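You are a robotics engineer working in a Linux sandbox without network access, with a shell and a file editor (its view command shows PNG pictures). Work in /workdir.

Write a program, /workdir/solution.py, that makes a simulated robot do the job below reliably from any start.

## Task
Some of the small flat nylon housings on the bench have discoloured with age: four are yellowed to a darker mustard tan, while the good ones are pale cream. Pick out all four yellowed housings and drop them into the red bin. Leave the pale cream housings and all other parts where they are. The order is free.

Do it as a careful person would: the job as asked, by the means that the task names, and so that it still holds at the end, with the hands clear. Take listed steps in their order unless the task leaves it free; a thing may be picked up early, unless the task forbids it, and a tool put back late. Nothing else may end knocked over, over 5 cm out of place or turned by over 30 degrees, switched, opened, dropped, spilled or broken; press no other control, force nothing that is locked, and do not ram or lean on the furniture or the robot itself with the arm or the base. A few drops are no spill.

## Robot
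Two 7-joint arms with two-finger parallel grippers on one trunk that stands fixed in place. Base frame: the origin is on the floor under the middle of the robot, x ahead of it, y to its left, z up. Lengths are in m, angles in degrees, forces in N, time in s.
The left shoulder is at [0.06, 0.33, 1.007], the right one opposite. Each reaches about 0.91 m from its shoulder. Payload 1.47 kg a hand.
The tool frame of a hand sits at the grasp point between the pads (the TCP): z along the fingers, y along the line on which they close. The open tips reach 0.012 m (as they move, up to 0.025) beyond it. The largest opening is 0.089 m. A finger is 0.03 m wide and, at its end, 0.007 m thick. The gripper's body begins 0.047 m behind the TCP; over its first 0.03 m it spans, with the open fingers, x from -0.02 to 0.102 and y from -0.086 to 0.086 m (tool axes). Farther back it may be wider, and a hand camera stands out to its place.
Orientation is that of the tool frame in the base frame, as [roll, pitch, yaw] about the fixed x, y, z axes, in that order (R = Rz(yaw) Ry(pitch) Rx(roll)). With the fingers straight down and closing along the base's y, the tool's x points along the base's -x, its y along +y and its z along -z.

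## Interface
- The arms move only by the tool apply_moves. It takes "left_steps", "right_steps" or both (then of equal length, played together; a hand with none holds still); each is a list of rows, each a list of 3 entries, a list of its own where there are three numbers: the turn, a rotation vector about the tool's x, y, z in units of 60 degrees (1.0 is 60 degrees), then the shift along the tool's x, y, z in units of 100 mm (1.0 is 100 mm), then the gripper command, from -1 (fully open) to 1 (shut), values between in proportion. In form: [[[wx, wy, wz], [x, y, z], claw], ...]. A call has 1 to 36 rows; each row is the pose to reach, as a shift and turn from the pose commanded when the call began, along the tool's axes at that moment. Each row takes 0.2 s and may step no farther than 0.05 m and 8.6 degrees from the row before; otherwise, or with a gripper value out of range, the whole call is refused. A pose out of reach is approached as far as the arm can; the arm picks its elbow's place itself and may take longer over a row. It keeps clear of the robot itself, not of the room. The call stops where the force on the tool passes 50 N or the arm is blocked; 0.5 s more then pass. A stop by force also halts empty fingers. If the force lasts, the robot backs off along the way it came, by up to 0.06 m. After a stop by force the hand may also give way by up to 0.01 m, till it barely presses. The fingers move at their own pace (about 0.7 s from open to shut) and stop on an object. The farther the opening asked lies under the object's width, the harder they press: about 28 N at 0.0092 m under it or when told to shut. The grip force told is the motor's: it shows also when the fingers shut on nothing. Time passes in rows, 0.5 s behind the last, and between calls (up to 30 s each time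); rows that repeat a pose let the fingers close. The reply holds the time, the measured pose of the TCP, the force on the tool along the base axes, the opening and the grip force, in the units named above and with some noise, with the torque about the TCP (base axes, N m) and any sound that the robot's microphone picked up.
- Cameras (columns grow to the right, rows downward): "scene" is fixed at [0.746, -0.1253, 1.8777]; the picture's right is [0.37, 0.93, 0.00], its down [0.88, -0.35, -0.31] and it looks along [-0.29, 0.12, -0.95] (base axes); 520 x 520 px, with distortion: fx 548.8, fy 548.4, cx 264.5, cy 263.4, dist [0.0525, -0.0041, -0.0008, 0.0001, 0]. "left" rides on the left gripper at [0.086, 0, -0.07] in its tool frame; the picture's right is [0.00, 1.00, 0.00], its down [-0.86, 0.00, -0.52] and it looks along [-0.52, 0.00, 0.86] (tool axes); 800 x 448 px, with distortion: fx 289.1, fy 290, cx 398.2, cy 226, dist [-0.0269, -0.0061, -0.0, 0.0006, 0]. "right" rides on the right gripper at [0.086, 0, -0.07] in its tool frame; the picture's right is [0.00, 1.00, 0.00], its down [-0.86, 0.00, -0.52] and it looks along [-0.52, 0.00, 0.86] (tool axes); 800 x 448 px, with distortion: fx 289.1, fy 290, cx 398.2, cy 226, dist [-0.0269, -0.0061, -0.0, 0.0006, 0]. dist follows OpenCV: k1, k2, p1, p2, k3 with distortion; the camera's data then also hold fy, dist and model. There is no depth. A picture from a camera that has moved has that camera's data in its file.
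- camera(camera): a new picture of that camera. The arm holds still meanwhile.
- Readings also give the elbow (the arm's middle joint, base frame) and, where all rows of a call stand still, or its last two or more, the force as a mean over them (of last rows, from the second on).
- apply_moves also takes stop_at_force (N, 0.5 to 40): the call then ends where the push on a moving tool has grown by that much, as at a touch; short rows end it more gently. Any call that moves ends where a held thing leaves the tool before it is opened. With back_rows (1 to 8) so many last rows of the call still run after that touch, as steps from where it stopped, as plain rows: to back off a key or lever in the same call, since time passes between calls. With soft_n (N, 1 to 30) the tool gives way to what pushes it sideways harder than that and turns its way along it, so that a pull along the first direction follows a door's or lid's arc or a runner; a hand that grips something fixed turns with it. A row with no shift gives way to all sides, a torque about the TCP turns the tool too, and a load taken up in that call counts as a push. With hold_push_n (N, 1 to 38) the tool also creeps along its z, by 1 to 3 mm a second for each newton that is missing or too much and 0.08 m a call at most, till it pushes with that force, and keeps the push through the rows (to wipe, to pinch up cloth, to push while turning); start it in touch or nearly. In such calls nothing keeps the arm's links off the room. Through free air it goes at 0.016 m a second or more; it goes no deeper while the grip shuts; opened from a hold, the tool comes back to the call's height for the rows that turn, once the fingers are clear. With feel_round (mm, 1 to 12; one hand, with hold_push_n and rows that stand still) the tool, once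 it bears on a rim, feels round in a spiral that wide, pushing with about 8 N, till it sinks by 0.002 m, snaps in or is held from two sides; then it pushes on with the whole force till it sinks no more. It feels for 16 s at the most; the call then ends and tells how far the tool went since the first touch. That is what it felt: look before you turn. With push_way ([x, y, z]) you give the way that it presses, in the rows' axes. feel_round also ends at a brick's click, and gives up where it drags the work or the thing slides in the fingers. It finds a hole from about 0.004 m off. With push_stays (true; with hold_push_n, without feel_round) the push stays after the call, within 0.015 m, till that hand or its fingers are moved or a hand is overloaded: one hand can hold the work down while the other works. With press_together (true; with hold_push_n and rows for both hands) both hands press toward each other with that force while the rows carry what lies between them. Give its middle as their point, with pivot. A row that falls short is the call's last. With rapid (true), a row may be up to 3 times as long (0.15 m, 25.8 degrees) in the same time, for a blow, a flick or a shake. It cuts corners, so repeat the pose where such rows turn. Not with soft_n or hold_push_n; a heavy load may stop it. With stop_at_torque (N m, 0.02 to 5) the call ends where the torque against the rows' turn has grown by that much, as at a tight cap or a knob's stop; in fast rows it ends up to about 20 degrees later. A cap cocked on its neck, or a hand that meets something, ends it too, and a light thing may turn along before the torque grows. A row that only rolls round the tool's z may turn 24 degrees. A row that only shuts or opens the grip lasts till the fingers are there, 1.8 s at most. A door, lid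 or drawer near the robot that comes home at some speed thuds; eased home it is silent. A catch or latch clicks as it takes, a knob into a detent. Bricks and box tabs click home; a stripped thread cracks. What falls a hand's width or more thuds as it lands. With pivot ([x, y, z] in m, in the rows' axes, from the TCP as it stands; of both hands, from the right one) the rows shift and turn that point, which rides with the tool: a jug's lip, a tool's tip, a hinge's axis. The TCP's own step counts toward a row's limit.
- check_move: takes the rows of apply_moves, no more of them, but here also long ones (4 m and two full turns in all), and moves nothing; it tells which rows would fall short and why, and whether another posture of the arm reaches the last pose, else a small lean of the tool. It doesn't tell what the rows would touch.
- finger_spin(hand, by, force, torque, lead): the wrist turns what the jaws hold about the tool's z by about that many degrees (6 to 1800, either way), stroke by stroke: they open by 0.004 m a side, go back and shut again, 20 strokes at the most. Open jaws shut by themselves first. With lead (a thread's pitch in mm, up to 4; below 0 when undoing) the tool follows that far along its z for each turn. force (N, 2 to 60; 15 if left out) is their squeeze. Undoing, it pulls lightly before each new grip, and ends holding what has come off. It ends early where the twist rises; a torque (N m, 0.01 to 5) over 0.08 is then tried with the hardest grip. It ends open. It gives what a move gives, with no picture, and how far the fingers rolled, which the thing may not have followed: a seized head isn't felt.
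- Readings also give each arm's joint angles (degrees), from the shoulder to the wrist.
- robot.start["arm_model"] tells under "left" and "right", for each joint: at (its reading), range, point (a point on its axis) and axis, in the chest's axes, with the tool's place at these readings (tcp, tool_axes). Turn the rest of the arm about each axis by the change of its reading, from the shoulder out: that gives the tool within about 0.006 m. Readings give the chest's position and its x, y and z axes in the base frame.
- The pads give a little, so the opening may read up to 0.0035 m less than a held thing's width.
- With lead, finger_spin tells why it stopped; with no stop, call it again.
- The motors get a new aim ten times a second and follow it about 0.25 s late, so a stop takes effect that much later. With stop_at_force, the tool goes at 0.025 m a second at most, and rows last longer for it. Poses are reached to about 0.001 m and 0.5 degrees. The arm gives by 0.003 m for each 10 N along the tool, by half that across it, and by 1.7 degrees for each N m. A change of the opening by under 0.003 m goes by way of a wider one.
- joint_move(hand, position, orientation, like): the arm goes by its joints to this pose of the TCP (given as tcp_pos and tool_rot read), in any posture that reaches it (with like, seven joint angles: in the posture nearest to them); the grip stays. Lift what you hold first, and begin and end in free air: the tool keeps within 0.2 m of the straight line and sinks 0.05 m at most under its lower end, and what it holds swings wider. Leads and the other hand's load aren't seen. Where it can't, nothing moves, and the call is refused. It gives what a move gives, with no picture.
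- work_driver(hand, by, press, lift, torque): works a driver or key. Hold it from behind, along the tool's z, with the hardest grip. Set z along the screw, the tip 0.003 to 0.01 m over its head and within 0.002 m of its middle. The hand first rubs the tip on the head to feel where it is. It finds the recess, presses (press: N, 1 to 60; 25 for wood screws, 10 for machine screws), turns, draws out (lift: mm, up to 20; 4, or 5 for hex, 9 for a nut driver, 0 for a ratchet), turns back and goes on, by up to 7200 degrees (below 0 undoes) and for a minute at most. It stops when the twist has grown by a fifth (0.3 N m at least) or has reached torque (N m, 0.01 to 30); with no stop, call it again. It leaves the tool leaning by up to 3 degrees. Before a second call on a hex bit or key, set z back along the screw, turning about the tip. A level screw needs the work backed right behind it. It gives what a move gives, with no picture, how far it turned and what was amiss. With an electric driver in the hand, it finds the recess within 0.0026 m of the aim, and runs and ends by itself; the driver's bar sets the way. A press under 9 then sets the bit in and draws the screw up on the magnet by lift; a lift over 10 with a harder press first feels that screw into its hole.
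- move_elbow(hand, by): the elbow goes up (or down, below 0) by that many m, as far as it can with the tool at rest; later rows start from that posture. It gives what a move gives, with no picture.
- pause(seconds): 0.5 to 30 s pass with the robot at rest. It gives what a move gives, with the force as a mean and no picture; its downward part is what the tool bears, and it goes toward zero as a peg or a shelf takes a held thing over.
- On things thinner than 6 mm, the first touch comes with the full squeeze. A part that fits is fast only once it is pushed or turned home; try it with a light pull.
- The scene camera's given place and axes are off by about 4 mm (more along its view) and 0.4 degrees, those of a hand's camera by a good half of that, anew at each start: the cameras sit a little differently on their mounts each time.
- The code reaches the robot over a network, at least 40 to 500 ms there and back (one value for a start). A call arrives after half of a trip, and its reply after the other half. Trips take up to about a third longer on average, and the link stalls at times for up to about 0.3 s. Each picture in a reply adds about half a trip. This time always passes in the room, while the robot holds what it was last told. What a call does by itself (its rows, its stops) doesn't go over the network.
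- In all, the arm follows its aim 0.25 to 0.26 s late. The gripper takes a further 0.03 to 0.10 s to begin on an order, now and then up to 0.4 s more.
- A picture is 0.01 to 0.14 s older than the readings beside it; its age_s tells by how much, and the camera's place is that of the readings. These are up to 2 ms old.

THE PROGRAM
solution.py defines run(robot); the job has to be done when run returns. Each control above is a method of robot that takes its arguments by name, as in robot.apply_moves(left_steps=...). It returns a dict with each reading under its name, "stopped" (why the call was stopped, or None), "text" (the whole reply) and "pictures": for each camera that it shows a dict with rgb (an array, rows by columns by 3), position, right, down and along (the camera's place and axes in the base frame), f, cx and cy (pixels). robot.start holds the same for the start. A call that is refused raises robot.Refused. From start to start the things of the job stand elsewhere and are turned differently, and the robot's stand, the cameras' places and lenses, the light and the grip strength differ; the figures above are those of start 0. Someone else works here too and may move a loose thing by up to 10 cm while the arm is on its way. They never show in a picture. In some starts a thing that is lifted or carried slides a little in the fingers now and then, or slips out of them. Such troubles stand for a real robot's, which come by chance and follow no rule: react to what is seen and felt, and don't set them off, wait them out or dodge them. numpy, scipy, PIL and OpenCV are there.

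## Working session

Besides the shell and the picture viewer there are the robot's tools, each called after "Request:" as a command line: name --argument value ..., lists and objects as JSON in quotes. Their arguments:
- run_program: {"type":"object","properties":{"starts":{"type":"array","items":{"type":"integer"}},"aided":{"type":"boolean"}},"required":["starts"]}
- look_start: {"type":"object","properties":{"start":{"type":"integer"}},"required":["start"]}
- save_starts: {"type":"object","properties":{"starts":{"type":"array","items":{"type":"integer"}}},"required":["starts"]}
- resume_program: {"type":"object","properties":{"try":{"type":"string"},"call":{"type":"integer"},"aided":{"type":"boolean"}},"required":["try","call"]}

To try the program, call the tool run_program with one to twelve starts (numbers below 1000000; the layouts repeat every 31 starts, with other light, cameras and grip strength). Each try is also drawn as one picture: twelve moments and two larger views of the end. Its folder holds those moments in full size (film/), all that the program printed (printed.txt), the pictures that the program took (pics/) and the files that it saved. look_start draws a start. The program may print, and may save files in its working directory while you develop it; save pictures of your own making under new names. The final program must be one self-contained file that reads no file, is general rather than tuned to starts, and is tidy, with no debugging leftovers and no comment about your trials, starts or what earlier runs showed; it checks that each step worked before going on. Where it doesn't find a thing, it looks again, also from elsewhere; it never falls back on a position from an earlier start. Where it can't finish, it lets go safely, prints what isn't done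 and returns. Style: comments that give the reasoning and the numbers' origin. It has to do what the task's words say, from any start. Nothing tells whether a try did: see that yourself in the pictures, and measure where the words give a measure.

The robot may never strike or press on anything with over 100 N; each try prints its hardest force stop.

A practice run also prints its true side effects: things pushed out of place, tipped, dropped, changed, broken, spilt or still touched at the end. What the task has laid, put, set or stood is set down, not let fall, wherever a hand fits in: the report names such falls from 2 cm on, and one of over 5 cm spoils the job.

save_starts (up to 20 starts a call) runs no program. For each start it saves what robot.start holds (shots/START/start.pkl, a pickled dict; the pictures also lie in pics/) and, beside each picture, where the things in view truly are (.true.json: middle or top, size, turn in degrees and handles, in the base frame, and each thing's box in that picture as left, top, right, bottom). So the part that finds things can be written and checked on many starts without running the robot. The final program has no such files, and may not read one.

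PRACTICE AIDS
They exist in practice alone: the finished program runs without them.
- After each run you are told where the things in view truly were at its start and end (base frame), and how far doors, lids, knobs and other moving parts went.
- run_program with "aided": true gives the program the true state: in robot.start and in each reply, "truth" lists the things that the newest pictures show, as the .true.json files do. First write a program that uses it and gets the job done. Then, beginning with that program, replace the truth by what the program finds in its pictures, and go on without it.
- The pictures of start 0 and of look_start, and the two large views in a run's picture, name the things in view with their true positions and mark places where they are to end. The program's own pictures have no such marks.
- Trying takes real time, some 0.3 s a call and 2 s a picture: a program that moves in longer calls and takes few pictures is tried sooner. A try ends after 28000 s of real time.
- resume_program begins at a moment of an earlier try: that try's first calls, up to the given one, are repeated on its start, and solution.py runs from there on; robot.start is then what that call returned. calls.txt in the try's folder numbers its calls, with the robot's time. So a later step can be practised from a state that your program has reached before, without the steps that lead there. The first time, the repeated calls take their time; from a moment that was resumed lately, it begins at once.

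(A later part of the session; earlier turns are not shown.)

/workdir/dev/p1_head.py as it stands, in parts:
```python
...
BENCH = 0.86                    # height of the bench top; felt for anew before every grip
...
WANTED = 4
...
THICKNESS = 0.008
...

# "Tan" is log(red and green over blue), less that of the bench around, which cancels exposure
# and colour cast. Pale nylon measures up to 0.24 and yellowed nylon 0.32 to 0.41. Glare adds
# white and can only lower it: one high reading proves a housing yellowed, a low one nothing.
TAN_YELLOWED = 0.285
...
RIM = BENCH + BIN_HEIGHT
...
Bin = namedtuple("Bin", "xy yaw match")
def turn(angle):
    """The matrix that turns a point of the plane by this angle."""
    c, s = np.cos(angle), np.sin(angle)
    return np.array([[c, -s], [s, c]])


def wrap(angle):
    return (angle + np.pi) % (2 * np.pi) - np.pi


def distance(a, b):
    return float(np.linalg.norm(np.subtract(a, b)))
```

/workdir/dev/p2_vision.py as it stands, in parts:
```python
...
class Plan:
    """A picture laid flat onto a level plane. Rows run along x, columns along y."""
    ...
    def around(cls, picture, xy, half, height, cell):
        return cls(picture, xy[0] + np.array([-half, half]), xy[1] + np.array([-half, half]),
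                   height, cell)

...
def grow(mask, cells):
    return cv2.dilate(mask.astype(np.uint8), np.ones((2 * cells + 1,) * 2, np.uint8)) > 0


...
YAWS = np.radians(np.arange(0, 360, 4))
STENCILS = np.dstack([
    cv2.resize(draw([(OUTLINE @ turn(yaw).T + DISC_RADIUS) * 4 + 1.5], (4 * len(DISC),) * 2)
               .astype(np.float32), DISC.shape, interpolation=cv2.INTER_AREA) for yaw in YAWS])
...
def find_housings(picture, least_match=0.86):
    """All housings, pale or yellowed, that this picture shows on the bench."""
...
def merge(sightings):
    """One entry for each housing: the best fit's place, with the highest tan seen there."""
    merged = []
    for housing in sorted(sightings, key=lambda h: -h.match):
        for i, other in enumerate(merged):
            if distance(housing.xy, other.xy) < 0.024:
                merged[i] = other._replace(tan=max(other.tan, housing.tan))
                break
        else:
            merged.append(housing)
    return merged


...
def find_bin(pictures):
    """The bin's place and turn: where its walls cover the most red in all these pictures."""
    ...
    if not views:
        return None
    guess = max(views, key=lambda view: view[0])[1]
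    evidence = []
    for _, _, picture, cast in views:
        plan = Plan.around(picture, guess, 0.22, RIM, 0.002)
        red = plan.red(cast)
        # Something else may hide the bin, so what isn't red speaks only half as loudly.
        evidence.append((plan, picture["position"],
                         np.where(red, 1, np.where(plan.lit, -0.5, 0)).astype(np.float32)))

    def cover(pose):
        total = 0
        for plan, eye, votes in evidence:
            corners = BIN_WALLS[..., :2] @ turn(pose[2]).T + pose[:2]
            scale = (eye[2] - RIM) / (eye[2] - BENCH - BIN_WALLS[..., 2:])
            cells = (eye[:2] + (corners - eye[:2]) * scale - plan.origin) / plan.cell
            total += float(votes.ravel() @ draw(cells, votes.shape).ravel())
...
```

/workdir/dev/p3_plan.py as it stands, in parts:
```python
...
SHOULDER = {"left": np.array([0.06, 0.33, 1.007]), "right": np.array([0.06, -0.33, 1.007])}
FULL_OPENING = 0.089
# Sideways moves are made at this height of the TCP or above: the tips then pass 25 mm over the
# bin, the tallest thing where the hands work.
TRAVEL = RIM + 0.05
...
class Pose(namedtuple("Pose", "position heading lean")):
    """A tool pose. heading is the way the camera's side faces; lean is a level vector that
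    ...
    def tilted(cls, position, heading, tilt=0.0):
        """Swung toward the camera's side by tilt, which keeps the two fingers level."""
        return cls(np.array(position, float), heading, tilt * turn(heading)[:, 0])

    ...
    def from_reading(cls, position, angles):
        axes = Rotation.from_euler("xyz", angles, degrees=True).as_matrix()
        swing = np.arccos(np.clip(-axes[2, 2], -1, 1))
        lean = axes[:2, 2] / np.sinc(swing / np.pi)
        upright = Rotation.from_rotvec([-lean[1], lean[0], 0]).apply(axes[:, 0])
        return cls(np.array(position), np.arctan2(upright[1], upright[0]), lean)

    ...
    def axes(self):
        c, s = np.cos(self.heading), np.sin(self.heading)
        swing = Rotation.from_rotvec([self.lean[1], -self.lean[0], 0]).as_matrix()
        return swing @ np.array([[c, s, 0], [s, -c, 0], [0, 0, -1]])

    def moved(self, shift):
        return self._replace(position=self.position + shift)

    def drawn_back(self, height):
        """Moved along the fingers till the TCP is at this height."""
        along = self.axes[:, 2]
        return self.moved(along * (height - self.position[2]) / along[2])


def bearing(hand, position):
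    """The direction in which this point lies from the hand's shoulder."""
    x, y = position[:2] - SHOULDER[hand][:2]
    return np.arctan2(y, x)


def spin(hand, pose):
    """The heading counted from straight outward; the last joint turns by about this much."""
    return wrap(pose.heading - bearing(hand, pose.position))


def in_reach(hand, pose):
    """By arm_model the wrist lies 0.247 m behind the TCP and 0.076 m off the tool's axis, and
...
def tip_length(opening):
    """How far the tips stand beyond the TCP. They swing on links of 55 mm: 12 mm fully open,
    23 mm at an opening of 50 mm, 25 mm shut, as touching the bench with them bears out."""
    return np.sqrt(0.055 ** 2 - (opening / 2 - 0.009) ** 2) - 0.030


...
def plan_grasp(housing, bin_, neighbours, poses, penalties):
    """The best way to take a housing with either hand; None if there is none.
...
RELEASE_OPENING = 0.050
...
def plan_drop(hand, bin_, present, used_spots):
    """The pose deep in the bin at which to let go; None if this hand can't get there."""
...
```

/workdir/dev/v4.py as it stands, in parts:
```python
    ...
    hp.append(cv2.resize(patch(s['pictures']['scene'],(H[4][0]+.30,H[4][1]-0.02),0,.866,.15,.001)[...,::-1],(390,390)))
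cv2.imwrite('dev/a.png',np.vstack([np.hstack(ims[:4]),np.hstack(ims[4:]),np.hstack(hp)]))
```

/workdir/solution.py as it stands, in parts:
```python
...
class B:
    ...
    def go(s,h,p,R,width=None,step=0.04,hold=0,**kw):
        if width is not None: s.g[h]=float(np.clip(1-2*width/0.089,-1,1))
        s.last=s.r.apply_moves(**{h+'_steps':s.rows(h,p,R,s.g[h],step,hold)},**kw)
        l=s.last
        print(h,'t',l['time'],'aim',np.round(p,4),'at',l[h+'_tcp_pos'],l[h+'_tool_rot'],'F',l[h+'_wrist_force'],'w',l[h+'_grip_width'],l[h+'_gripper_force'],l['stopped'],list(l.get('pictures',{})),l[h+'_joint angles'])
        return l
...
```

```bash
cd /workdir; cat > dev/p4_job.py <<'E'

# ---------------------------------------------------------------- moving
class Arms:
    """Moves the hands by poses in the base frame and keeps the latest readings."""

    def __init__(self, robot):
        self.robot, self.readings = robot, robot.start
        self.opening = {hand: FULL_OPENING for hand in SHOULDER}

    def pose(self, hand):
        return Pose.from_reading(self.readings[hand + "_tcp_pos"], self.readings[hand + "_tool_rot"])

    def poses(self):
        return {hand: self.pose(hand) for hand in SHOULDER}

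    def holds(self, hand):
        """Told to shut, the jaws stay apart only on something. A housing gives 30 mm (on its
        narrow part) to 47 mm (from corner to corner)."""
        return self.opening[hand] == 0 and 0.026 < self.readings[hand + "_grip_width"] < 0.05

    def play(self, hand, rows, **options):
        claw = 1 - 2 * self.opening[hand] / FULL_OPENING
        steps = [[list(np.degrees(swing) / 60), list(shift / 0.1), claw] for swing, shift in rows]
        self.readings = self.robot.apply_moves(**{hand + "_steps": steps}, **options)
        return self.readings["stopped"] is None

    def grip(self, hand, opening):
        """Set the jaws; five still rows cover their 0.7 s of travel and a late start."""
        self.opening[hand] = opening
        self.play(hand, [(np.zeros(3), np.zeros(3))] * 5)

    def move(self, hand, target, feeling=False):
        """Go straight to the pose; False if the move was stopped on the way. When feeling, it
        goes slowly and stops at 4 N, which is eight times the force sensor's noise."""
        start = self.pose(hand)
        # Turn the way round that keeps the last joint off its end; the right one counts backward.
        joint = np.radians(self.readings[hand + "_joint angles"][-1]) * (1 if hand == "left" else -1)
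        swing = (bearing(hand, target.position) + spin(hand, target)
                 - bearing(hand, start.position) - joint - wrap(spin(hand, start) - joint))
        shift, lean = target.position - start.position, target.lean - start.lean
        # Rows may be 50 mm and 8.6 degrees long.
        count = int(max(np.linalg.norm(shift) / (0.005 if feeling else 0.04),
                        (abs(swing) + np.linalg.norm(lean)) / np.radians(8))) + 1
        path = [Pose(start.position + t * shift, start.heading + t * swing, start.lean + t * lean)
                for t in np.arange(1, count + 1) / count]
        # A call takes 36 rows, and is kept under half a turn so that each turn is unambiguous.
        length = 36 if abs(swing) < 2 else 18
        for first in range(0, count, length):
            back = start.axes.T
            rows = [(Rotation.from_matrix(back @ pose.axes).as_rotvec(),
                     back @ (pose.position - start.position)) for pose in path[first:first + length]]
            if not self.play(hand, rows, **({"stop_at_force": 4} if feeling else {})):
                return False
            start = path[first + len(rows) - 1]
        return True

    def arrive(self, hand, target):
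        """Move, and correct once if the readings differ from the aim; True when it is there."""
        for _ in range(2):
            if not self.move(hand, target):
                return False
            now = self.pose(hand)
            if (distance(now.position, target.position) < 0.003
                    and distance(now.axes, target.axes) < 0.04):
                return True
        return False

    def rise(self, hand):
        """Draw the fingers back along themselves to the height for travel."""
        pose = self.pose(hand)
        return pose.position[2] > TRAVEL - 0.005 or self.move(hand, pose.drawn_back(TRAVEL))

    def park(self, hand):
        """Beside the shoulder, out of the other arm's way and of the scene camera's view."""
        place = SHOULDER[hand] * (1, 1.6, 1) + (0.28, 0, 0.1)
        if distance(self.pose(hand).position, place) > 0.02:
            self.rise(hand)
            kept = np.clip(spin(hand, self.pose(hand)), -2.3, 2.3)
            self.move(hand, Pose.tilted(place, bearing(hand, place) + kept))

    def travel(self, hand, target):
        """Clear the way, then go to a pose at or above the height for travel."""
        self.park("left" if hand == "right" else "right")
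        return self.rise(hand) and self.arrive(hand, target)


# ---------------------------------------------------------------- the job
class Job:
    def __init__(self, robot):
        self.robot, self.arms = robot, Arms(robot)
        self.housings = []      # as last seen on the bench
        self.bin = None
        self.used_spots = []    # one entry for each housing let go in the bin
        self.scene_shift = np.zeros(3)

    # -- looking
    def picture(self, camera):
        picture = self.robot.camera(camera=camera)["pictures"][camera]
        return self.aligned(picture) if camera == "scene" else picture

    def aligned(self, scene):
        return dict(scene, position=scene["position"] + self.scene_shift)

    def note(self, sightings):
        """Take in new sightings. They replace the old places, but not a higher tan."""
        self.housings = merge(sightings + [old._replace(match=0) for old in self.housings])

    def note_bin(self, pictures):
        found = find_bin(pictures)
        if found and found.match > 0.75:
            self.bin = found
            return True
        return False

    def first_look(self):
        """Use the start's pictures. The scene camera, 1 m away, errs by up to 2 cm on the bench,
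        so it is shifted to agree with the hands' cameras on the housings that both see."""
        pictures = self.robot.start["pictures"]
        near = merge(find_housings(pictures["left"]) + find_housings(pictures["right"]))
        far = find_housings(pictures["scene"])
        gaps = [a.xy - b.xy for a in near for b in far if distance(a.xy, b.xy) < 0.03]
        if len(gaps) >= 3:
            self.scene_shift[:2] = np.median(gaps, axis=0)
        self.note(near + [h._replace(xy=h.xy + self.scene_shift[:2]) for h in far])
        self.note_bin([pictures["left"], pictures["right"], self.aligned(pictures["scene"])])

    def yellowed(self):
        return [h for h in self.housings if h.tan > TAN_YELLOWED]

    def forget(self, housing):
        self.housings = self.others(housing)

    def others(self, housing):
        return [h for h in self.housings if distance(h.xy, housing.xy) > SAME_PLACE]

    def survey(self, round_):
        """Look the whole bench over, from the scene camera and then from the hands, whose places
        and turns change with each round so that glare and the bin hide other parts of it."""
        for hand in SHOULDER:
            self.arms.park(hand)
        scene = self.picture("scene")
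        self.note(find_housings(scene))
        self.note_bin([scene])
        swing = (-1.2, 1.2, 0)[round_ % 3]
        for hand, y in (("right", -0.42), ("right", -0.1), ("left", 0.15), ("left", 0.42)):
            if self.bin and self.yellowed():
                return
            place = np.array([(0.5, 0.56, 0.53)[round_ % 3], y, BENCH + 0.24])
            self.arms.travel(hand, Pose.tilted(place, bearing(hand, place) + swing, 0.25))
            picture = self.picture(hand)
            self.note(find_housings(picture))
            if self.bin is None:
                self.note_bin([picture, scene])

    def inspect(self, hand, expected):
        """From above its expected place, find a housing that now proves to be yellowed. If glare
        pales it, step to where the lamps aren't mirrored in it. It may have been moved by 10 cm."""
        above = self.arms.pose(hand)
        inward = turn(bearing(hand, above.position) + np.pi)
        for step in ((0, 0), (0.05, 0.1), (0.05, -0.1), (0.13, 0)):
            if any(step):
                aside = above.moved((*(inward @ step), 0.01))
                if not (in_reach(hand, aside) and self.arms.arrive(hand, aside)):
                    continue
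            picture = self.picture(hand)
            seen = find_housings(picture)
            self.note(seen)
            proven = [h for h in seen if h.tan > TAN_YELLOWED and distance(h.xy, expected.xy) < 0.13]
            there = [h for h in seen if distance(h.xy, expected.xy) < SAME_PLACE]
            if proven:
                nearest = min(proven, key=lambda h: distance(h.xy, expected.xy))
                if nearest in there or not there:
                    if not there:
                        self.forget(expected)
                    self.note_bin([picture, self.picture("scene")])
                    return nearest
        self.forget(expected)
        return None

    # -- picking
    def pick(self, housing):
        """Take this housing and lift it. Gives the hand that holds it, or None."""
        arms, penalties, inspected_by = self.arms, {}, None
        for _ in range(8):
            grasp = plan_grasp(housing, self.bin, self.others(housing), arms.poses(), penalties)
            if grasp is None:
                print(f"No way to grip the housing at {housing.xy.round(3)}.")
                break
            hand, above = grasp.hand, grasp.pose.drawn_back(TRAVEL)
            fresh = inspected_by == hand
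            arms.opening[hand] = grasp.opening if fresh else FULL_OPENING
            if not arms.travel(hand, above):
                penalties[grasp.way] = penalties.get(grasp.way, 0) + 3
            elif not fresh:
                expected, housing = housing, self.inspect(hand, housing)
                if housing is None:
                    return None
                # After a move of more than 3 cm, it is looked at again from above its new place.
                inspected_by = hand if distance(housing.xy, expected.xy) < 0.03 else None
                continue
            elif self.take(grasp, housing):
                self.forget(housing)
                return hand
            else:
                penalties[grasp.way] = penalties.get(grasp.way, 0) + 1.5
            inspected_by = None
        self.forget(housing)
        return None

    def take(self, grasp, housing):
        """From above: feel for the bench, shut on the housing and lift it."""
        arms, hand = self.arms, grasp.hand
        bench_level = grasp.pose.position[2]
        touched = not arms.move(hand, grasp.pose.drawn_back(bench_level - 0.008), feeling=True)
        level = arms.pose(hand).position[2]
        # A touch half a housing too high is on a housing or another part, not on the bench.
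        if touched and level < bench_level + THICKNESS / 2:
            # The tips reach farther as they shut; they are to end 1 mm over the bench.
            lift = tip_length(0.036) - tip_length(grasp.opening) + 0.001
            arms.move(hand, grasp.pose.drawn_back(level + lift))
            near = [h for h in find_housings(self.picture(hand))
                    if distance(h.xy, housing.xy) < SAME_PLACE]
            if all(distance(h.xy, housing.xy) < 0.009 for h in near):
                arms.grip(hand, 0)
                if arms.holds(hand):
                    arms.rise(hand)
                if arms.holds(hand):
                    return True
                arms.grip(hand, grasp.opening)
        arms.rise(hand)
        return False

    # -- delivering
    def deliver(self, hand):
        """Carry what the hand holds into the bin and let go. True if that was done."""
        arms, checked = self.arms, False
        for _ in range(8):
            drop = plan_drop(hand, self.bin, arms.pose(hand), self.used_spots)
            if drop is None:
                break
            above = drop.pose.moved((0, 0, TRAVEL - drop.pose.position[2]))
            arrived = arms.travel(hand, above)
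            if not arms.holds(hand):
                break
            if not arrived:
                checked = False
            elif not checked:
                before = self.bin
                checked = (self.note_bin([self.picture(hand), self.picture("scene")])
                           and distance(before.xy, self.bin.xy) < 0.02)
            else:
                arms.move(hand, drop.pose, feeling=True)
                # Stopped well short, the hand is on the rim: the bin isn't where it was seen.
                inside = arms.pose(hand).position[2] < drop.pose.position[2] + 0.015
                if inside and arms.holds(hand):
                    arms.grip(hand, RELEASE_OPENING)
                    self.used_spots.append(drop.spot)
                arms.move(hand, above)
                if not arms.holds(hand):
                    arms.grip(hand, FULL_OPENING)
                    self.picture(hand)
                    return inside
                checked = False
        return False

    def run(self):
        self.first_look()
        rounds = 0
        for _ in range(24):
            missing = WANTED - len(self.used_spots)
            if missing <= 0 or rounds > 3:
                break
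            if not (self.bin and self.yellowed()):
                self.survey(rounds)
                rounds += 1
                continue
            surest = sorted(self.yellowed(), key=lambda h: -h.tan)[:missing]
            hand = self.pick(min(surest, key=lambda h: h.xy[1]))
            if hand and not self.deliver(hand):
                print("Not delivered")
                self.arms.grip(hand, FULL_OPENING)
                self.note(find_housings(self.picture(hand)))
        for hand in SHOULDER:
            self.arms.park(hand)
        self.picture("scene")
        print(len(self.used_spots), "delivered")


def run(robot):
    Job(robot).run()
E
python3 - <<'E'
s=open('/workdir/dev/p2_vision.py').read()
s=s.replace("distance(housing.xy, other.xy) < 0.024","distance(housing.xy, other.xy) < SAME_PLACE")
s=s.replace('''        evidence.append((plan, picture["position"],
                         np.where(red, 1, np.where(plan.lit, -0.5, 0)).astype(np.float32)))''','''        # A camera's error grows with its distance, so the near ones count for more.
        votes = np.where(red, 1, np.where(plan.lit, -0.5, 0))
        votes /= distance(picture["position"], (*guess, RIM))
        evidence.append((plan, picture["position"], votes.astype(np.float32)))''')
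open('/workdir/dev/p2_vision.py','w').write(s)
s=open('/workdir/dev/p1_head.py').read()
s=s.replace('''
# "Tan" is''','''# Two housings side by side are at least 34 mm apart: nearer sightings are of the same one.
SAME_PLACE = 0.026

# "Tan" is''')
open('/workdir/dev/p1_head.py','w').write(s)
E
cat > dev/p9_log.py <<'E'


# ======== development logging only
import sys as _sys, pickle as _pickle
_run = run
def _fmt(v):
    if isinstance(v, Housing): return f"H({v.xy[0]:.3f},{v.xy[1]:.3f} {np.degrees(v.yaw):.0f} tan{v.tan:.2f} m{v.match:.2f})"
    if isinstance(v, Bin): return f"Bin({v.xy[0]:.3f},{v.xy[1]:.3f} {np.degrees(v.yaw):.0f} m{v.match:.2f})"
    if isinstance(v, Pose): return f"P({v.position.round(3)} h{np.degrees(wrap(v.heading)):.0f} t{np.degrees(v.lean @ turn(v.heading)[:,0]):.0f})"
    if isinstance(v, (list, tuple)): return "[" + " ".join(_fmt(x) for x in v) + "]"
    if isinstance(v, float): return f"{v:.3f}"
    return str(v)
def _wrapf(name):
    f = globals()[name]
    def g(*a, **k):
        r = f(*a, **k); _log(name, _fmt(r)); return r
    globals()[name] = g
_lines = []
def _log(*a): _lines.append(" ".join(str(x) for x in a))
for _n in ("find_housings", "find_bin", "plan_grasp", "plan_drop"): _wrapf(_n)
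class _Rob:
    def __init__(s, r): s.r = r; s.start = r.start; s.Refused = r.Refused; s.n = 0; s.shots = []; s.last = r.start
    def camera(s, camera):
        o = s.r.camera(camera=camera); s.n += 1
        p = dict(o["pictures"][camera]); p["rgb"] = cv2.imencode(".png", p["rgb"])[1]
        s.shots.append(dict(n=s.n, cam=camera, pic=p, truth=o.get("truth"), by=_sys._getframe(2).f_code.co_name, state={k: v for k, v in s.last.items() if k not in ("pictures", "truth", "text")}))
        _log(s.n, "camera", camera, s.shots[-1]["by"], f"#{len(s.shots)-1}"); return o
    def apply_moves(s, **k):
        o = s.last = s.r.apply_moves(**k); s.n += 1
        h = "left" if "left_steps" in k else "right"
        f = _sys._getframe(2); names = []
        while f and len(names) < 4: names.append(f.f_code.co_name); f = f.f_back
        extra = [l for l in o["text"].split("\n") if any(w in l.lower() for w in ("sound", "thud", "short", "heard", "click"))]
        _log(s.n, f"t{o['time']}", "/".join(names[::-1]), h, len(k[h + "_steps"]), _fmt(Pose.from_reading(o[h + "_tcp_pos"], o[h + "_tool_rot"])), "w", o[h + "_grip_width"], "q7", o[h + "_joint angles"][-1], "ez", o[h + "_elbow"][2], (o["stopped"] or "")[:90], extra or "")
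        return o
    def __getattr__(s, n): return getattr(s.r, n)
def run(robot):
    r = _Rob(robot)
    try: _run(r)
    finally:
        open("log.txt", "w").write("\n".join(_lines) + "\n"); _pickle.dump(r.shots, open("shots.pkl", "wb"))
E
cat > dev/build.sh <<'E'
cd /workdir; cat dev/p1_head.py dev/p2_vision.py dev/p3_plan.py dev/p4_job.py > dev/clean.py
if [ "$1" = clean ]; then cp dev/clean.py solution.py; else cat dev/clean.py dev/p9_log.py $2 > solution.py; fi
python3 -c "import ast;ast.parse(open('solution.py').read())"
E
sh dev/build.sh
```

```text
(no output)
```

Request:
run_program --starts '[0,25]' --aided true

```text
start 0: the program ran to its end; ended at 169 s after 105 calls; force stops 0; side effects: none; picture: runs/005_start0/film.png
truly, at the start (base frame, m): yellowed nylon housing middle [0.504, -0.115, 0.864], turned -95.0 degrees; red scrap bin middle [0.605, -0.264, 0.9], turned -90.0 degrees; yellowed nylon housing middle [0.409, -0.092, 0.864], turned -78.0 degrees; yellowed nylon housing middle [0.508, 0.255, 0.864], turned 103.0 degrees; yellowed nylon housing middle [0.47, -0.046, 0.864], turned 138.0 degrees; pale nylon housing middle [0.484, 0.04, 0.864], turned -90.0 degrees; pale nylon housing middle [0.584, 0.15, 0.864], turned -90.0 degrees; nail brush middle [0.49, -0.43, 0.877], turned -10.0 degrees; pale nylon housing middle [0.583, -0.06, 0.864], turned -90.0 degrees
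truly, at the end (base frame, m): yellowed nylon housing middle [0.579, -0.239, 0.869], turned -160.0 degrees; red scrap bin middle [0.605, -0.264, 0.9], turned -90.0 degrees; yellowed nylon housing middle [0.63, -0.248, 0.869], turned -159.0 degrees; yellowed nylon housing middle [0.63, -0.297, 0.868], turned 28.0 degrees; yellowed nylon housing middle [0.581, -0.29, 0.868], turned 155.0 degrees; nail brush middle [0.49, -0.43, 0.877], turned -10.0 degrees; parts tray middle [0.53, -0.6, 0.875], turned -90.0 degrees; sponge middle [0.65, -0.42, 0.876]; degreaser spray bottle middle [0.66, -0.75, 0.972], turned -80.0 degrees
truly, parts that move: tester power switch turns from -25 (shut) to 25 (open) degrees: -25 at the start, -25 to -25 on the way, -25 at the end; tester range dial turns from -80 (shut) to 80 (open) degrees: -80 at the start, -80 to -80 on the way, -80 at the end; coil test key slides from 0 (shut) to 4 (open) mm: -0 at the start, -0 to -0 on the way, -0 at the end; front contact leaf slides from 0 (shut) to 7 (open) mm: -0 at the start, -0 to -0 on the way, -0 at the end
Not delivered
4 delivered

start 25: the program ran to its end; ended at 133 s after 79 calls; force stops 0; side effects: none; picture: runs/005_start25/film.png
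truly, at the start (base frame, m): yellowed nylon housing middle [0.761, 0.015, 0.864], turned 13.0 degrees; red scrap bin middle [0.599, -0.227, 0.9], turned 170.0 degrees; yellowed nylon housing middle [0.718, 0.323, 0.864], turned -90.0 degrees; yellowed nylon housing middle [0.556, 0.145, 0.864], turned 1.0 degrees; yellowed nylon housing middle [0.548, 0.358, 0.864], turned 23.0 degrees; degreaser spray bottle trigger middle [0.755, -0.67, 1.04], turned to -0.0 degrees (shut 0.0, open 20.0); parts tray middle [0.63, -0.55, 0.875], turned -90.0 degrees; nail brush middle [0.59, -0.38, 0.877], turned -10.0 degrees; pale nylon housing middle [0.584, 0.09, 0.864], turned -90.0 degrees
truly, at the end (base frame, m): yellowed nylon housing middle [0.607, -0.202, 0.868], turned -7.0 degrees; red scrap bin middle [0.599, -0.227, 0.9], turned 170.0 degrees; yellowed nylon housing middle [0.565, -0.198, 0.868], turned -96.0 degrees; yellowed nylon housing middle [0.611, -0.248, 0.868], turned -75.0 degrees; yellowed nylon housing middle [0.576, -0.248, 0.873], turned -106.0 degrees; nail brush middle [0.59, -0.38, 0.877], turned -10.0 degrees; parts tray middle [0.63, -0.55, 0.875], turned -90.0 degrees
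truly, parts that move: degreaser spray bottle trigger turns from 0 (shut) to 20 (open) degrees: -0 at the start, -0 to -0 on the way, -0 at the end; tester power switch turns from -25 (shut) to 25 (open) degrees: -25 at the start, -25 to -25 on the way, -25 at the end; tester range dial turns from -80 (shut) to 80 (open) degrees: -80 at the start, -80 to -80 on the way, -80 at the end; coil test key slides from 0 (shut) to 4 (open) mm: -0 at the start, -0 to -0 on the way, -0 at the end; lamp test key slides from 0 (shut) to 4 (open) mm: -0 at the start, -0 to -0 on the way, -0 at the end
4 delivered
```

```bash
cd /workdir; grep -n -B14 -A22 "leave\|left the" runs/005_start0/log.txt | cut -c1-230 | head -70
```

```text
110-72 t112.3 pick/travel/arrive/move left 14 P([0.51  0.254 0.99 ] h14 t-0) w 0.0888 q7 23.3 ez 1.3026  
111-73 camera left inspect #24
112-find_housings [H(0.583,0.149 272 tan0.19 m0.95) H(0.507,0.254 116 tan0.34 m0.88)]
113-74 camera scene inspect #25
114-find_bin Bin(0.605,-0.266 270 m0.90)
115-plan_grasp [left P([0.507 0.254 0.882] h26 t0) 0.056 [left 2]]
116-75 t114.0 pick/travel/arrive/move left 2 P([0.507 0.255 0.99 ] h26 t0) w 0.0561 q7 35.0 ez 1.3026  
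117-76 t119.5 run/pick/take/move left 24 P([0.507 0.254 0.882] h26 t-0) w 0.0561 q7 35.9 ez 1.2968 stopped in row 24 (left hand): the force on the tool changed by as much as was asked; the  
118-77 t120.3 run/pick/take/move left 1 P([0.507 0.254 0.885] h26 t0) w 0.0561 q7 36.4 ez 1.298  
119-78 camera left take #26
120-find_housings [H(0.505,0.253 104 tan0.36 m0.86)]
121-79 t122.4 run/pick/take/grip left 5 P([0.507 0.254 0.885] h26 t0) w 0.0369 q7 36.4 ez 1.298  
122-80 t123.6 pick/take/rise/move left 3 P([0.506 0.254 0.99 ] h26 t0) w 0.0369 q7 35.4 ez 1.3028  
123-plan_drop [P([ 0.622 -0.272  0.934] h-67 t40) 3]
124:81 t125.9 deliver/travel/arrive/move left 17 P([0.551 0.041 0.988] h-11 t8) w 0.0 q7 11.6 ez 1.2876 stopped in row 9 (left hand): the held thing left the tool; the commanded pose is now the  ['heard: thud']
125-82 t128.1 run/run/run/grip left 5 P([0.552 0.045 0.99 ] h-11 t9) w 0.0887 q7 11.5 ez 1.2882  
126-83 camera left run #27
127-find_housings [H(0.583,0.152 272 tan0.19 m0.95) H(0.523,0.156 76 tan0.36 m0.95) H(0.583,-0.060 268 tan0.18 m0.93)]
128-plan_grasp [right P([0.524 0.156 0.883] h-14 t8) 0.056 [right 2]]
129-84 t132.1 pick/travel/park/move left 14 P([0.34  0.53  1.107] h54 t-0) w 0.0887 q7 23.9 ez 1.2933  
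130-85 t137.0 pick/travel/arrive/move right 18 P([0.501 0.123 0.996] h-21 t7) w 0.0887 q7 64.6 ez 1.2332  
131-86 t138.6 pick/travel/arrive/move right 1 P([0.511 0.159 0.99 ] h-14 t8) w 0.0887 q7 59.7 ez 1.2021  
132-87 camera right inspect #28
133-find_housings [H(0.521,0.156 76 tan0.37 m0.99) H(0.583,0.152 272 tan0.17 m0.97) H(0.483,0.040 268 tan0.20 m0.92) H(0.582,-0.059 272 tan0.16 m0.88)]
134-88 camera scene inspect #29
135-find_bin Bin(0.605,-0.266 270 m0.90)
136-plan_grasp [right P([0.522 0.156 0.883] h-14 t8) 0.056 [right 2]]
137-89 t141.3 pick/travel/arrive/move right 1 P([0.507 0.16  0.989] h-14 t8) w 0.0556 q7 59.5 ez 1.2031  
138-90 t146.7 run/pick/take/move right 24 P([0.523 0.155 0.884] h-14 t8) w 0.0556 q7 58.8 ez 1.1894 stopped in row 24 (right hand): the force on the tool changed by as much as was asked; the 
139-91 t147.5 run/pick/take/move right 1 P([0.521 0.156 0.887] h-14 t8) w 0.0556 q7 59.2 ez 1.1913  
140-92 camera right take #30
141-find_housings [H(0.583,0.152 272 tan0.17 m0.93)]
142-93 t149.8 run/pick/take/grip right 5 P([0.522 0.156 0.888] h-14 t8) w 0.0359 q7 59.2 ez 1.1913  
143-94 t151.8 pick/take/rise/move right 3 P([0.507 0.159 0.988] h-14 t8) w 0.0359 q7 60.1 ez 1.2012  
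144-plan_drop [P([ 0.628 -0.287  0.929] h-67 t0) 3]
145-95 t154.8 deliver/travel/arrive/move right 12 P([ 0.628 -0.284  0.99 ] h-67 t-0) w 0.0359 q7 63.0 ez 1.2629  
146-96 camera right deliver #31
```

```bash
cd /workdir; cat > dev/show.py <<'E'
import sys,pickle,cv2,numpy as np
ims=[]
for a in sys.argv[1:]:
    run,ids=a.split(':'); S=pickle.load(open(f'runs/{run}/shots.pkl','rb'))
    for i in ids.split(','):
        s=S[int(i)]; im=cv2.imdecode(s['pic']['rgb'],1)[...,::-1]
        c=np.zeros((291,520,3),np.uint8); k=min(520/im.shape[1],291/im.shape[0]); im=cv2.resize(im,None,fx=k,fy=k,interpolation=cv2.INTER_AREA); c[:im.shape[0],:im.shape[1]]=im[:291,:520]
        cv2.putText(c,f"{run[4:]} #{i} {s['by']}",(4,14),0,.5,(0,255,255),1); ims.append(c)
while len(ims)%3: ims.append(ims[0]*0)
cv2.imwrite('dev/a.png',np.vstack([np.hstack(ims[k:k+3]) for k in range(0,len(ims),3)]))
E
grep -h "camera.*deliver" runs/005_start0/log.txt runs/005_start25/log.txt | grep -v scene | tr '\n' ';'; python3 dev/show.py 005_start0:24,30,31,33 005_start25:0,2,3,5,-2
```

```text
12 camera right deliver #3;19 camera right deliver #5;30 camera right deliver #9;37 camera right deliver #11;63 camera right deliver #21;70 camera right deliver #23;96 camera right deliver #31;103 camera right deliver #33;13 camera right deliver #3;20 camera right deliver #5;31 camera right deliver #9;38 camera right deliver #11;50 camera left deliver #15;57 camera left deliver #17;70 camera left deliver #21;77 camera left deliver #23;
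```

View /workdir/dev/a.png

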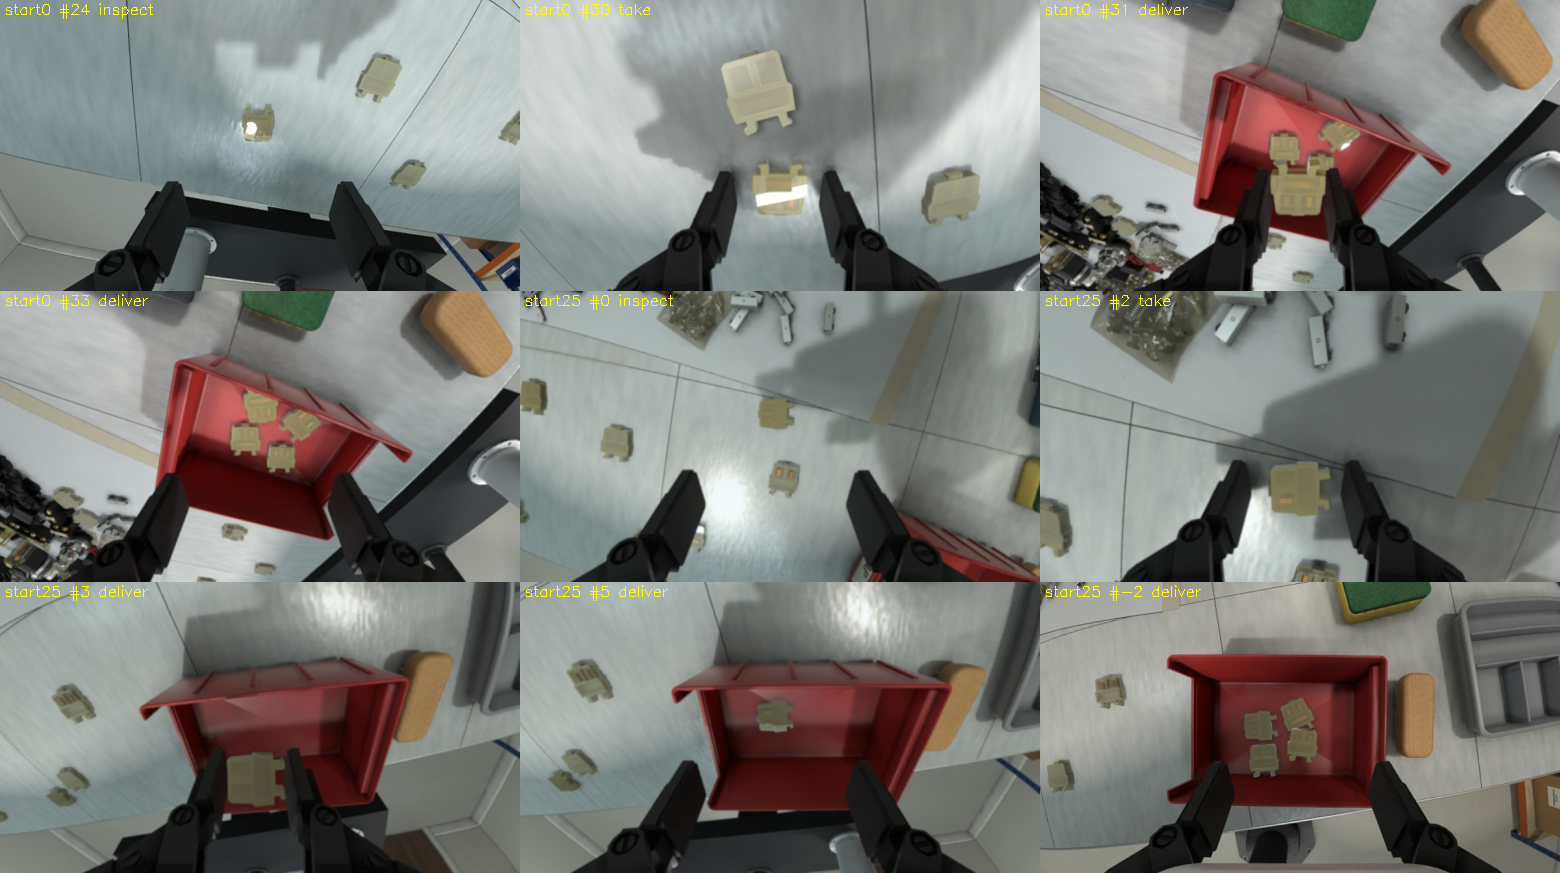

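```bash
cd /workdir; cat >> dev/p2_vision.py <<'E'

def count_in_bin(picture, bin_):
    """How many housings lie in the bin, by a picture from above its middle."""
    plan = Plan.around(picture, bin_.xy, 0.12, BENCH + THICKNESS, 0.001)
    local = np.abs((np.indices(plan.tan.shape).transpose(1, 2, 0) * plan.cell - 0.12) @ turn(bin_.yaw))
    floor = (local < BIN_FOOT_HALF - 0.002).all(-1)
    # Nylon is more green than blue. The bin is not, whether it looks red or, in glare, pink.
    cast = Plan(picture, *AREA, BENCH, 0.006).cast()
    nylon = (plan.tan - plan.redness / 2 - cast[1] > 0.11) & (plan.redness - cast[0] < 0.4)
    # Lay outlines over it one by one. Housings may overlap, so a part that is covered already
    # costs nothing, while bare floor under an outline counts against it.
    votes = np.where(nylon & floor, 1, np.where(plan.burnt, 0, -1)).astype(np.float32)
    stencils = [np.ascontiguousarray(STENCILS[..., i]) for i in range(0, len(YAWS), 3)]
    count = 0
    while count < WANTED:
        gain, (column, row), stencil = max(
            ((*cv2.minMaxLoc(cv2.matchTemplate(votes, s, cv2.TM_CCORR))[1::2], s) for s in stencils),
            key=lambda fit: fit[0])
        if gain < 0.2 * stencil.sum():
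            break
        under = votes[row:row + len(stencil), column:column + len(stencil)]
        under[grow(stencil > 0.3, 2) & (under > 0)] = 0
        count += 1
    return count

E
python3 - <<'E'
s=open('/workdir/dev/p4_job.py').read()
a=s.index("    # -- delivering")
s=s[:a]+'''    # -- delivering
    def deliver(self, hand):
        """Carry what the hand holds into the bin and let go. Whatever happens on the way, the
        hand ends empty and it is noted where the housing went."""
        arms, checked = self.arms, False
        for _ in range(8):
            drop = plan_drop(hand, self.bin, arms.pose(hand), self.used_spots)
            if drop is None:
                break
            above = drop.pose.moved((0, 0, TRAVEL - drop.pose.position[2]))
            arrived = arms.travel(hand, above)
            if not arms.holds(hand):
                break
            if not arrived:
                checked = False
            elif not checked:
                before = self.bin
                checked = (self.note_bin([self.picture(hand), self.picture("scene")])
                           and distance(before.xy, self.bin.xy) < 0.02)
            else:
                arms.move(hand, drop.pose, feeling=True)
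                # Stopped well short, the hand is on the rim: the bin isn't where it was seen.
                if arms.pose(hand).position[2] < drop.pose.position[2] + 0.015:
                    arms.grip(hand, RELEASE_OPENING)
                    self.used_spots.append(drop.spot)
                arms.move(hand, above)
                if not arms.holds(hand):
                    break
                checked = False
        if arms.holds(hand):
            self.set_down(hand)
        arms.grip(hand, FULL_OPENING)
        if distance(arms.pose(hand).position[:2], self.bin.xy) < 0.16:
            self.count(hand)
        else:
            self.note(find_housings(self.picture(hand)))

    def count(self, hand):
        """Look straight down into the bin, count what is in it, and note what lies around."""
        arms = self.arms
        heading = bearing(hand, self.bin.xy) if hand == "left" else arms.pose(hand).heading
        for tilt in np.radians((20, 35, 50)):
            pose = Pose.tilted((*self.bin.xy, TRAVEL + 0.02), heading, tilt)
            pose = pose.moved(-(pose.axes @ CAMERA_ON_HAND) * (1, 1, 0))
            if in_reach(hand, pose):
                arms.travel(hand, pose)
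                break
        picture = self.picture(hand)
        if self.note_bin([picture]):
            self.in_bin = count_in_bin(picture, self.bin)
        self.note(find_housings(picture))

    def set_down(self, hand):
        """Lay the held housing on a free place amid the others, near the right arm, which
        reaches the bin wherever it stands."""
        arms = self.arms
        middle = self.strip_middle
        places = [middle + step for step in product((-0.05, 0, 0.05), np.arange(-0.2, 0.21, 0.04))]

        def merit(xy):
            room = min([distance(xy, h.xy) for h in self.housings] + [distance(xy, self.bin.xy) - 0.13])
            return min(room, 0.08) - 0.05 * distance(xy, SHOULDER["right"][:2])

        for xy in sorted(places, key=merit, reverse=True):
            pose = Pose.tilted((*xy, TRAVEL), bearing(hand, xy))
            if in_reach(hand, pose) and arms.travel(hand, pose):
                arms.move(hand, pose.drawn_back(BENCH + 0.015), feeling=True)
                # Off the bench by a hair, the opening fingers don't scrape on it.
                arms.move(hand, arms.pose(hand).moved((0, 0, 0.001)))
                arms.grip(hand, RELEASE_OPENING)
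                arms.rise(hand)
                return

    # -- the whole
    def run(self):
        self.first_look()
        rounds = 0
        for _ in range(MOST_STEPS):
            if self.bin and self.yellowed():
                # From right to left, so that the arms take turns only once.
                hand = self.pick(min(self.yellowed(), key=lambda h: h.xy[1]))
                if hand:
                    self.deliver(hand)
                continue
            self.overview()
            if self.bin and self.yellowed():
                continue
            if self.in_bin == WANTED or rounds == SEARCH_ROUNDS:
                break
            self.search(rounds)
            rounds += 1
        for hand in SHOULDER:
            self.arms.park(hand)
        if self.bin is None:
            print("Not done: the red bin was not found.")
        elif self.in_bin < WANTED or self.yellowed():
            print(f"Not done: {self.in_bin} of {WANTED} yellowed housings are seen in the bin "
                  f"and {len(self.yellowed())} on the bench.")
        else:
            print(f"Done: {WANTED} yellowed housings are in the bin and none is left on the bench.")


def run(robot):
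    Job(robot).run()
'''
a=s.index("    def survey(self"); b=s.index("    def inspect(self")
s=s[:a]+'''    def overview(self):
        """With both arms out of the way, look at the whole bench from the scene camera."""
        for hand in SHOULDER:
            self.arms.park(hand)
        scene = self.picture("scene")
        self.note(find_housings(scene))
        self.note_bin([scene])

    def search(self, round_):
        """Count the bin anew, then look along the bench from the hands. Their places and turns
        change with each round, so that glare and the bin hide other parts of it each time."""
        if self.bin:
            self.count("right")
        x, swing = ((0.5, -1.2), (0.56, 1.2), (0.53, 0))[round_ % 3]
        for hand, y in (("right", -0.42), ("right", -0.1), ("left", 0.15), ("left", 0.42)):
            if self.bin and (self.yellowed() or self.in_bin == WANTED):
                return
            place = np.array([x, y, BENCH + 0.24])
            self.arms.travel(hand, Pose.tilted(place, bearing(hand, place) + swing, 0.25))
            picture = self.picture(hand)
            self.note(find_housings(picture))
            if self.bin is None:
                self.note_bin([picture])

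'''+s[b:]
s=s.replace("        self.used_spots = []    # one entry for each housing let go in the bin\n","        self.in_bin = 0         # as last counted\n        self.used_spots = []    # one entry for each housing let go in the bin\n        self.strip_middle = None\n")
s=s.replace('''        """Take in new sightings. They replace the old places, but not a higher tan."""
        self.housings = merge(sightings + [old._replace(match=0) for old in self.housings])
''','''        """Take in new sightings. They replace the old places, but not a higher tan."""
        self.housings = merge(sightings + [old._replace(match=0) for old in self.housings])
        if self.strip_middle is None and self.housings:
            self.strip_middle = np.median([h.xy for h in self.housings], axis=0)
''')
s=s.replace("# ---------------------------------------------------------------- the job\n","# ---------------------------------------------------------------- the job\nMOST_STEPS = 30     # four picks are needed; the rest is for slips, misses and searches\nSEARCH_ROUNDS = 3\n\n\n")
open('/workdir/dev/p4_job.py','w').write(s)
s=open('/workdir/dev/p3_plan.py').read()
s=s.replace("FULL_OPENING = 0.089\n","FULL_OPENING = 0.089\nCAMERA_ON_HAND = np.array([0.086, 0, -0.07])\n")
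open('/workdir/dev/p3_plan.py','w').write(s)
E
sed -i 's/"plan_grasp", "plan_drop")/"plan_grasp", "plan_drop", "count_in_bin")/' dev/p9_log.py; sh dev/build.sh
```

```text
(no output)
```

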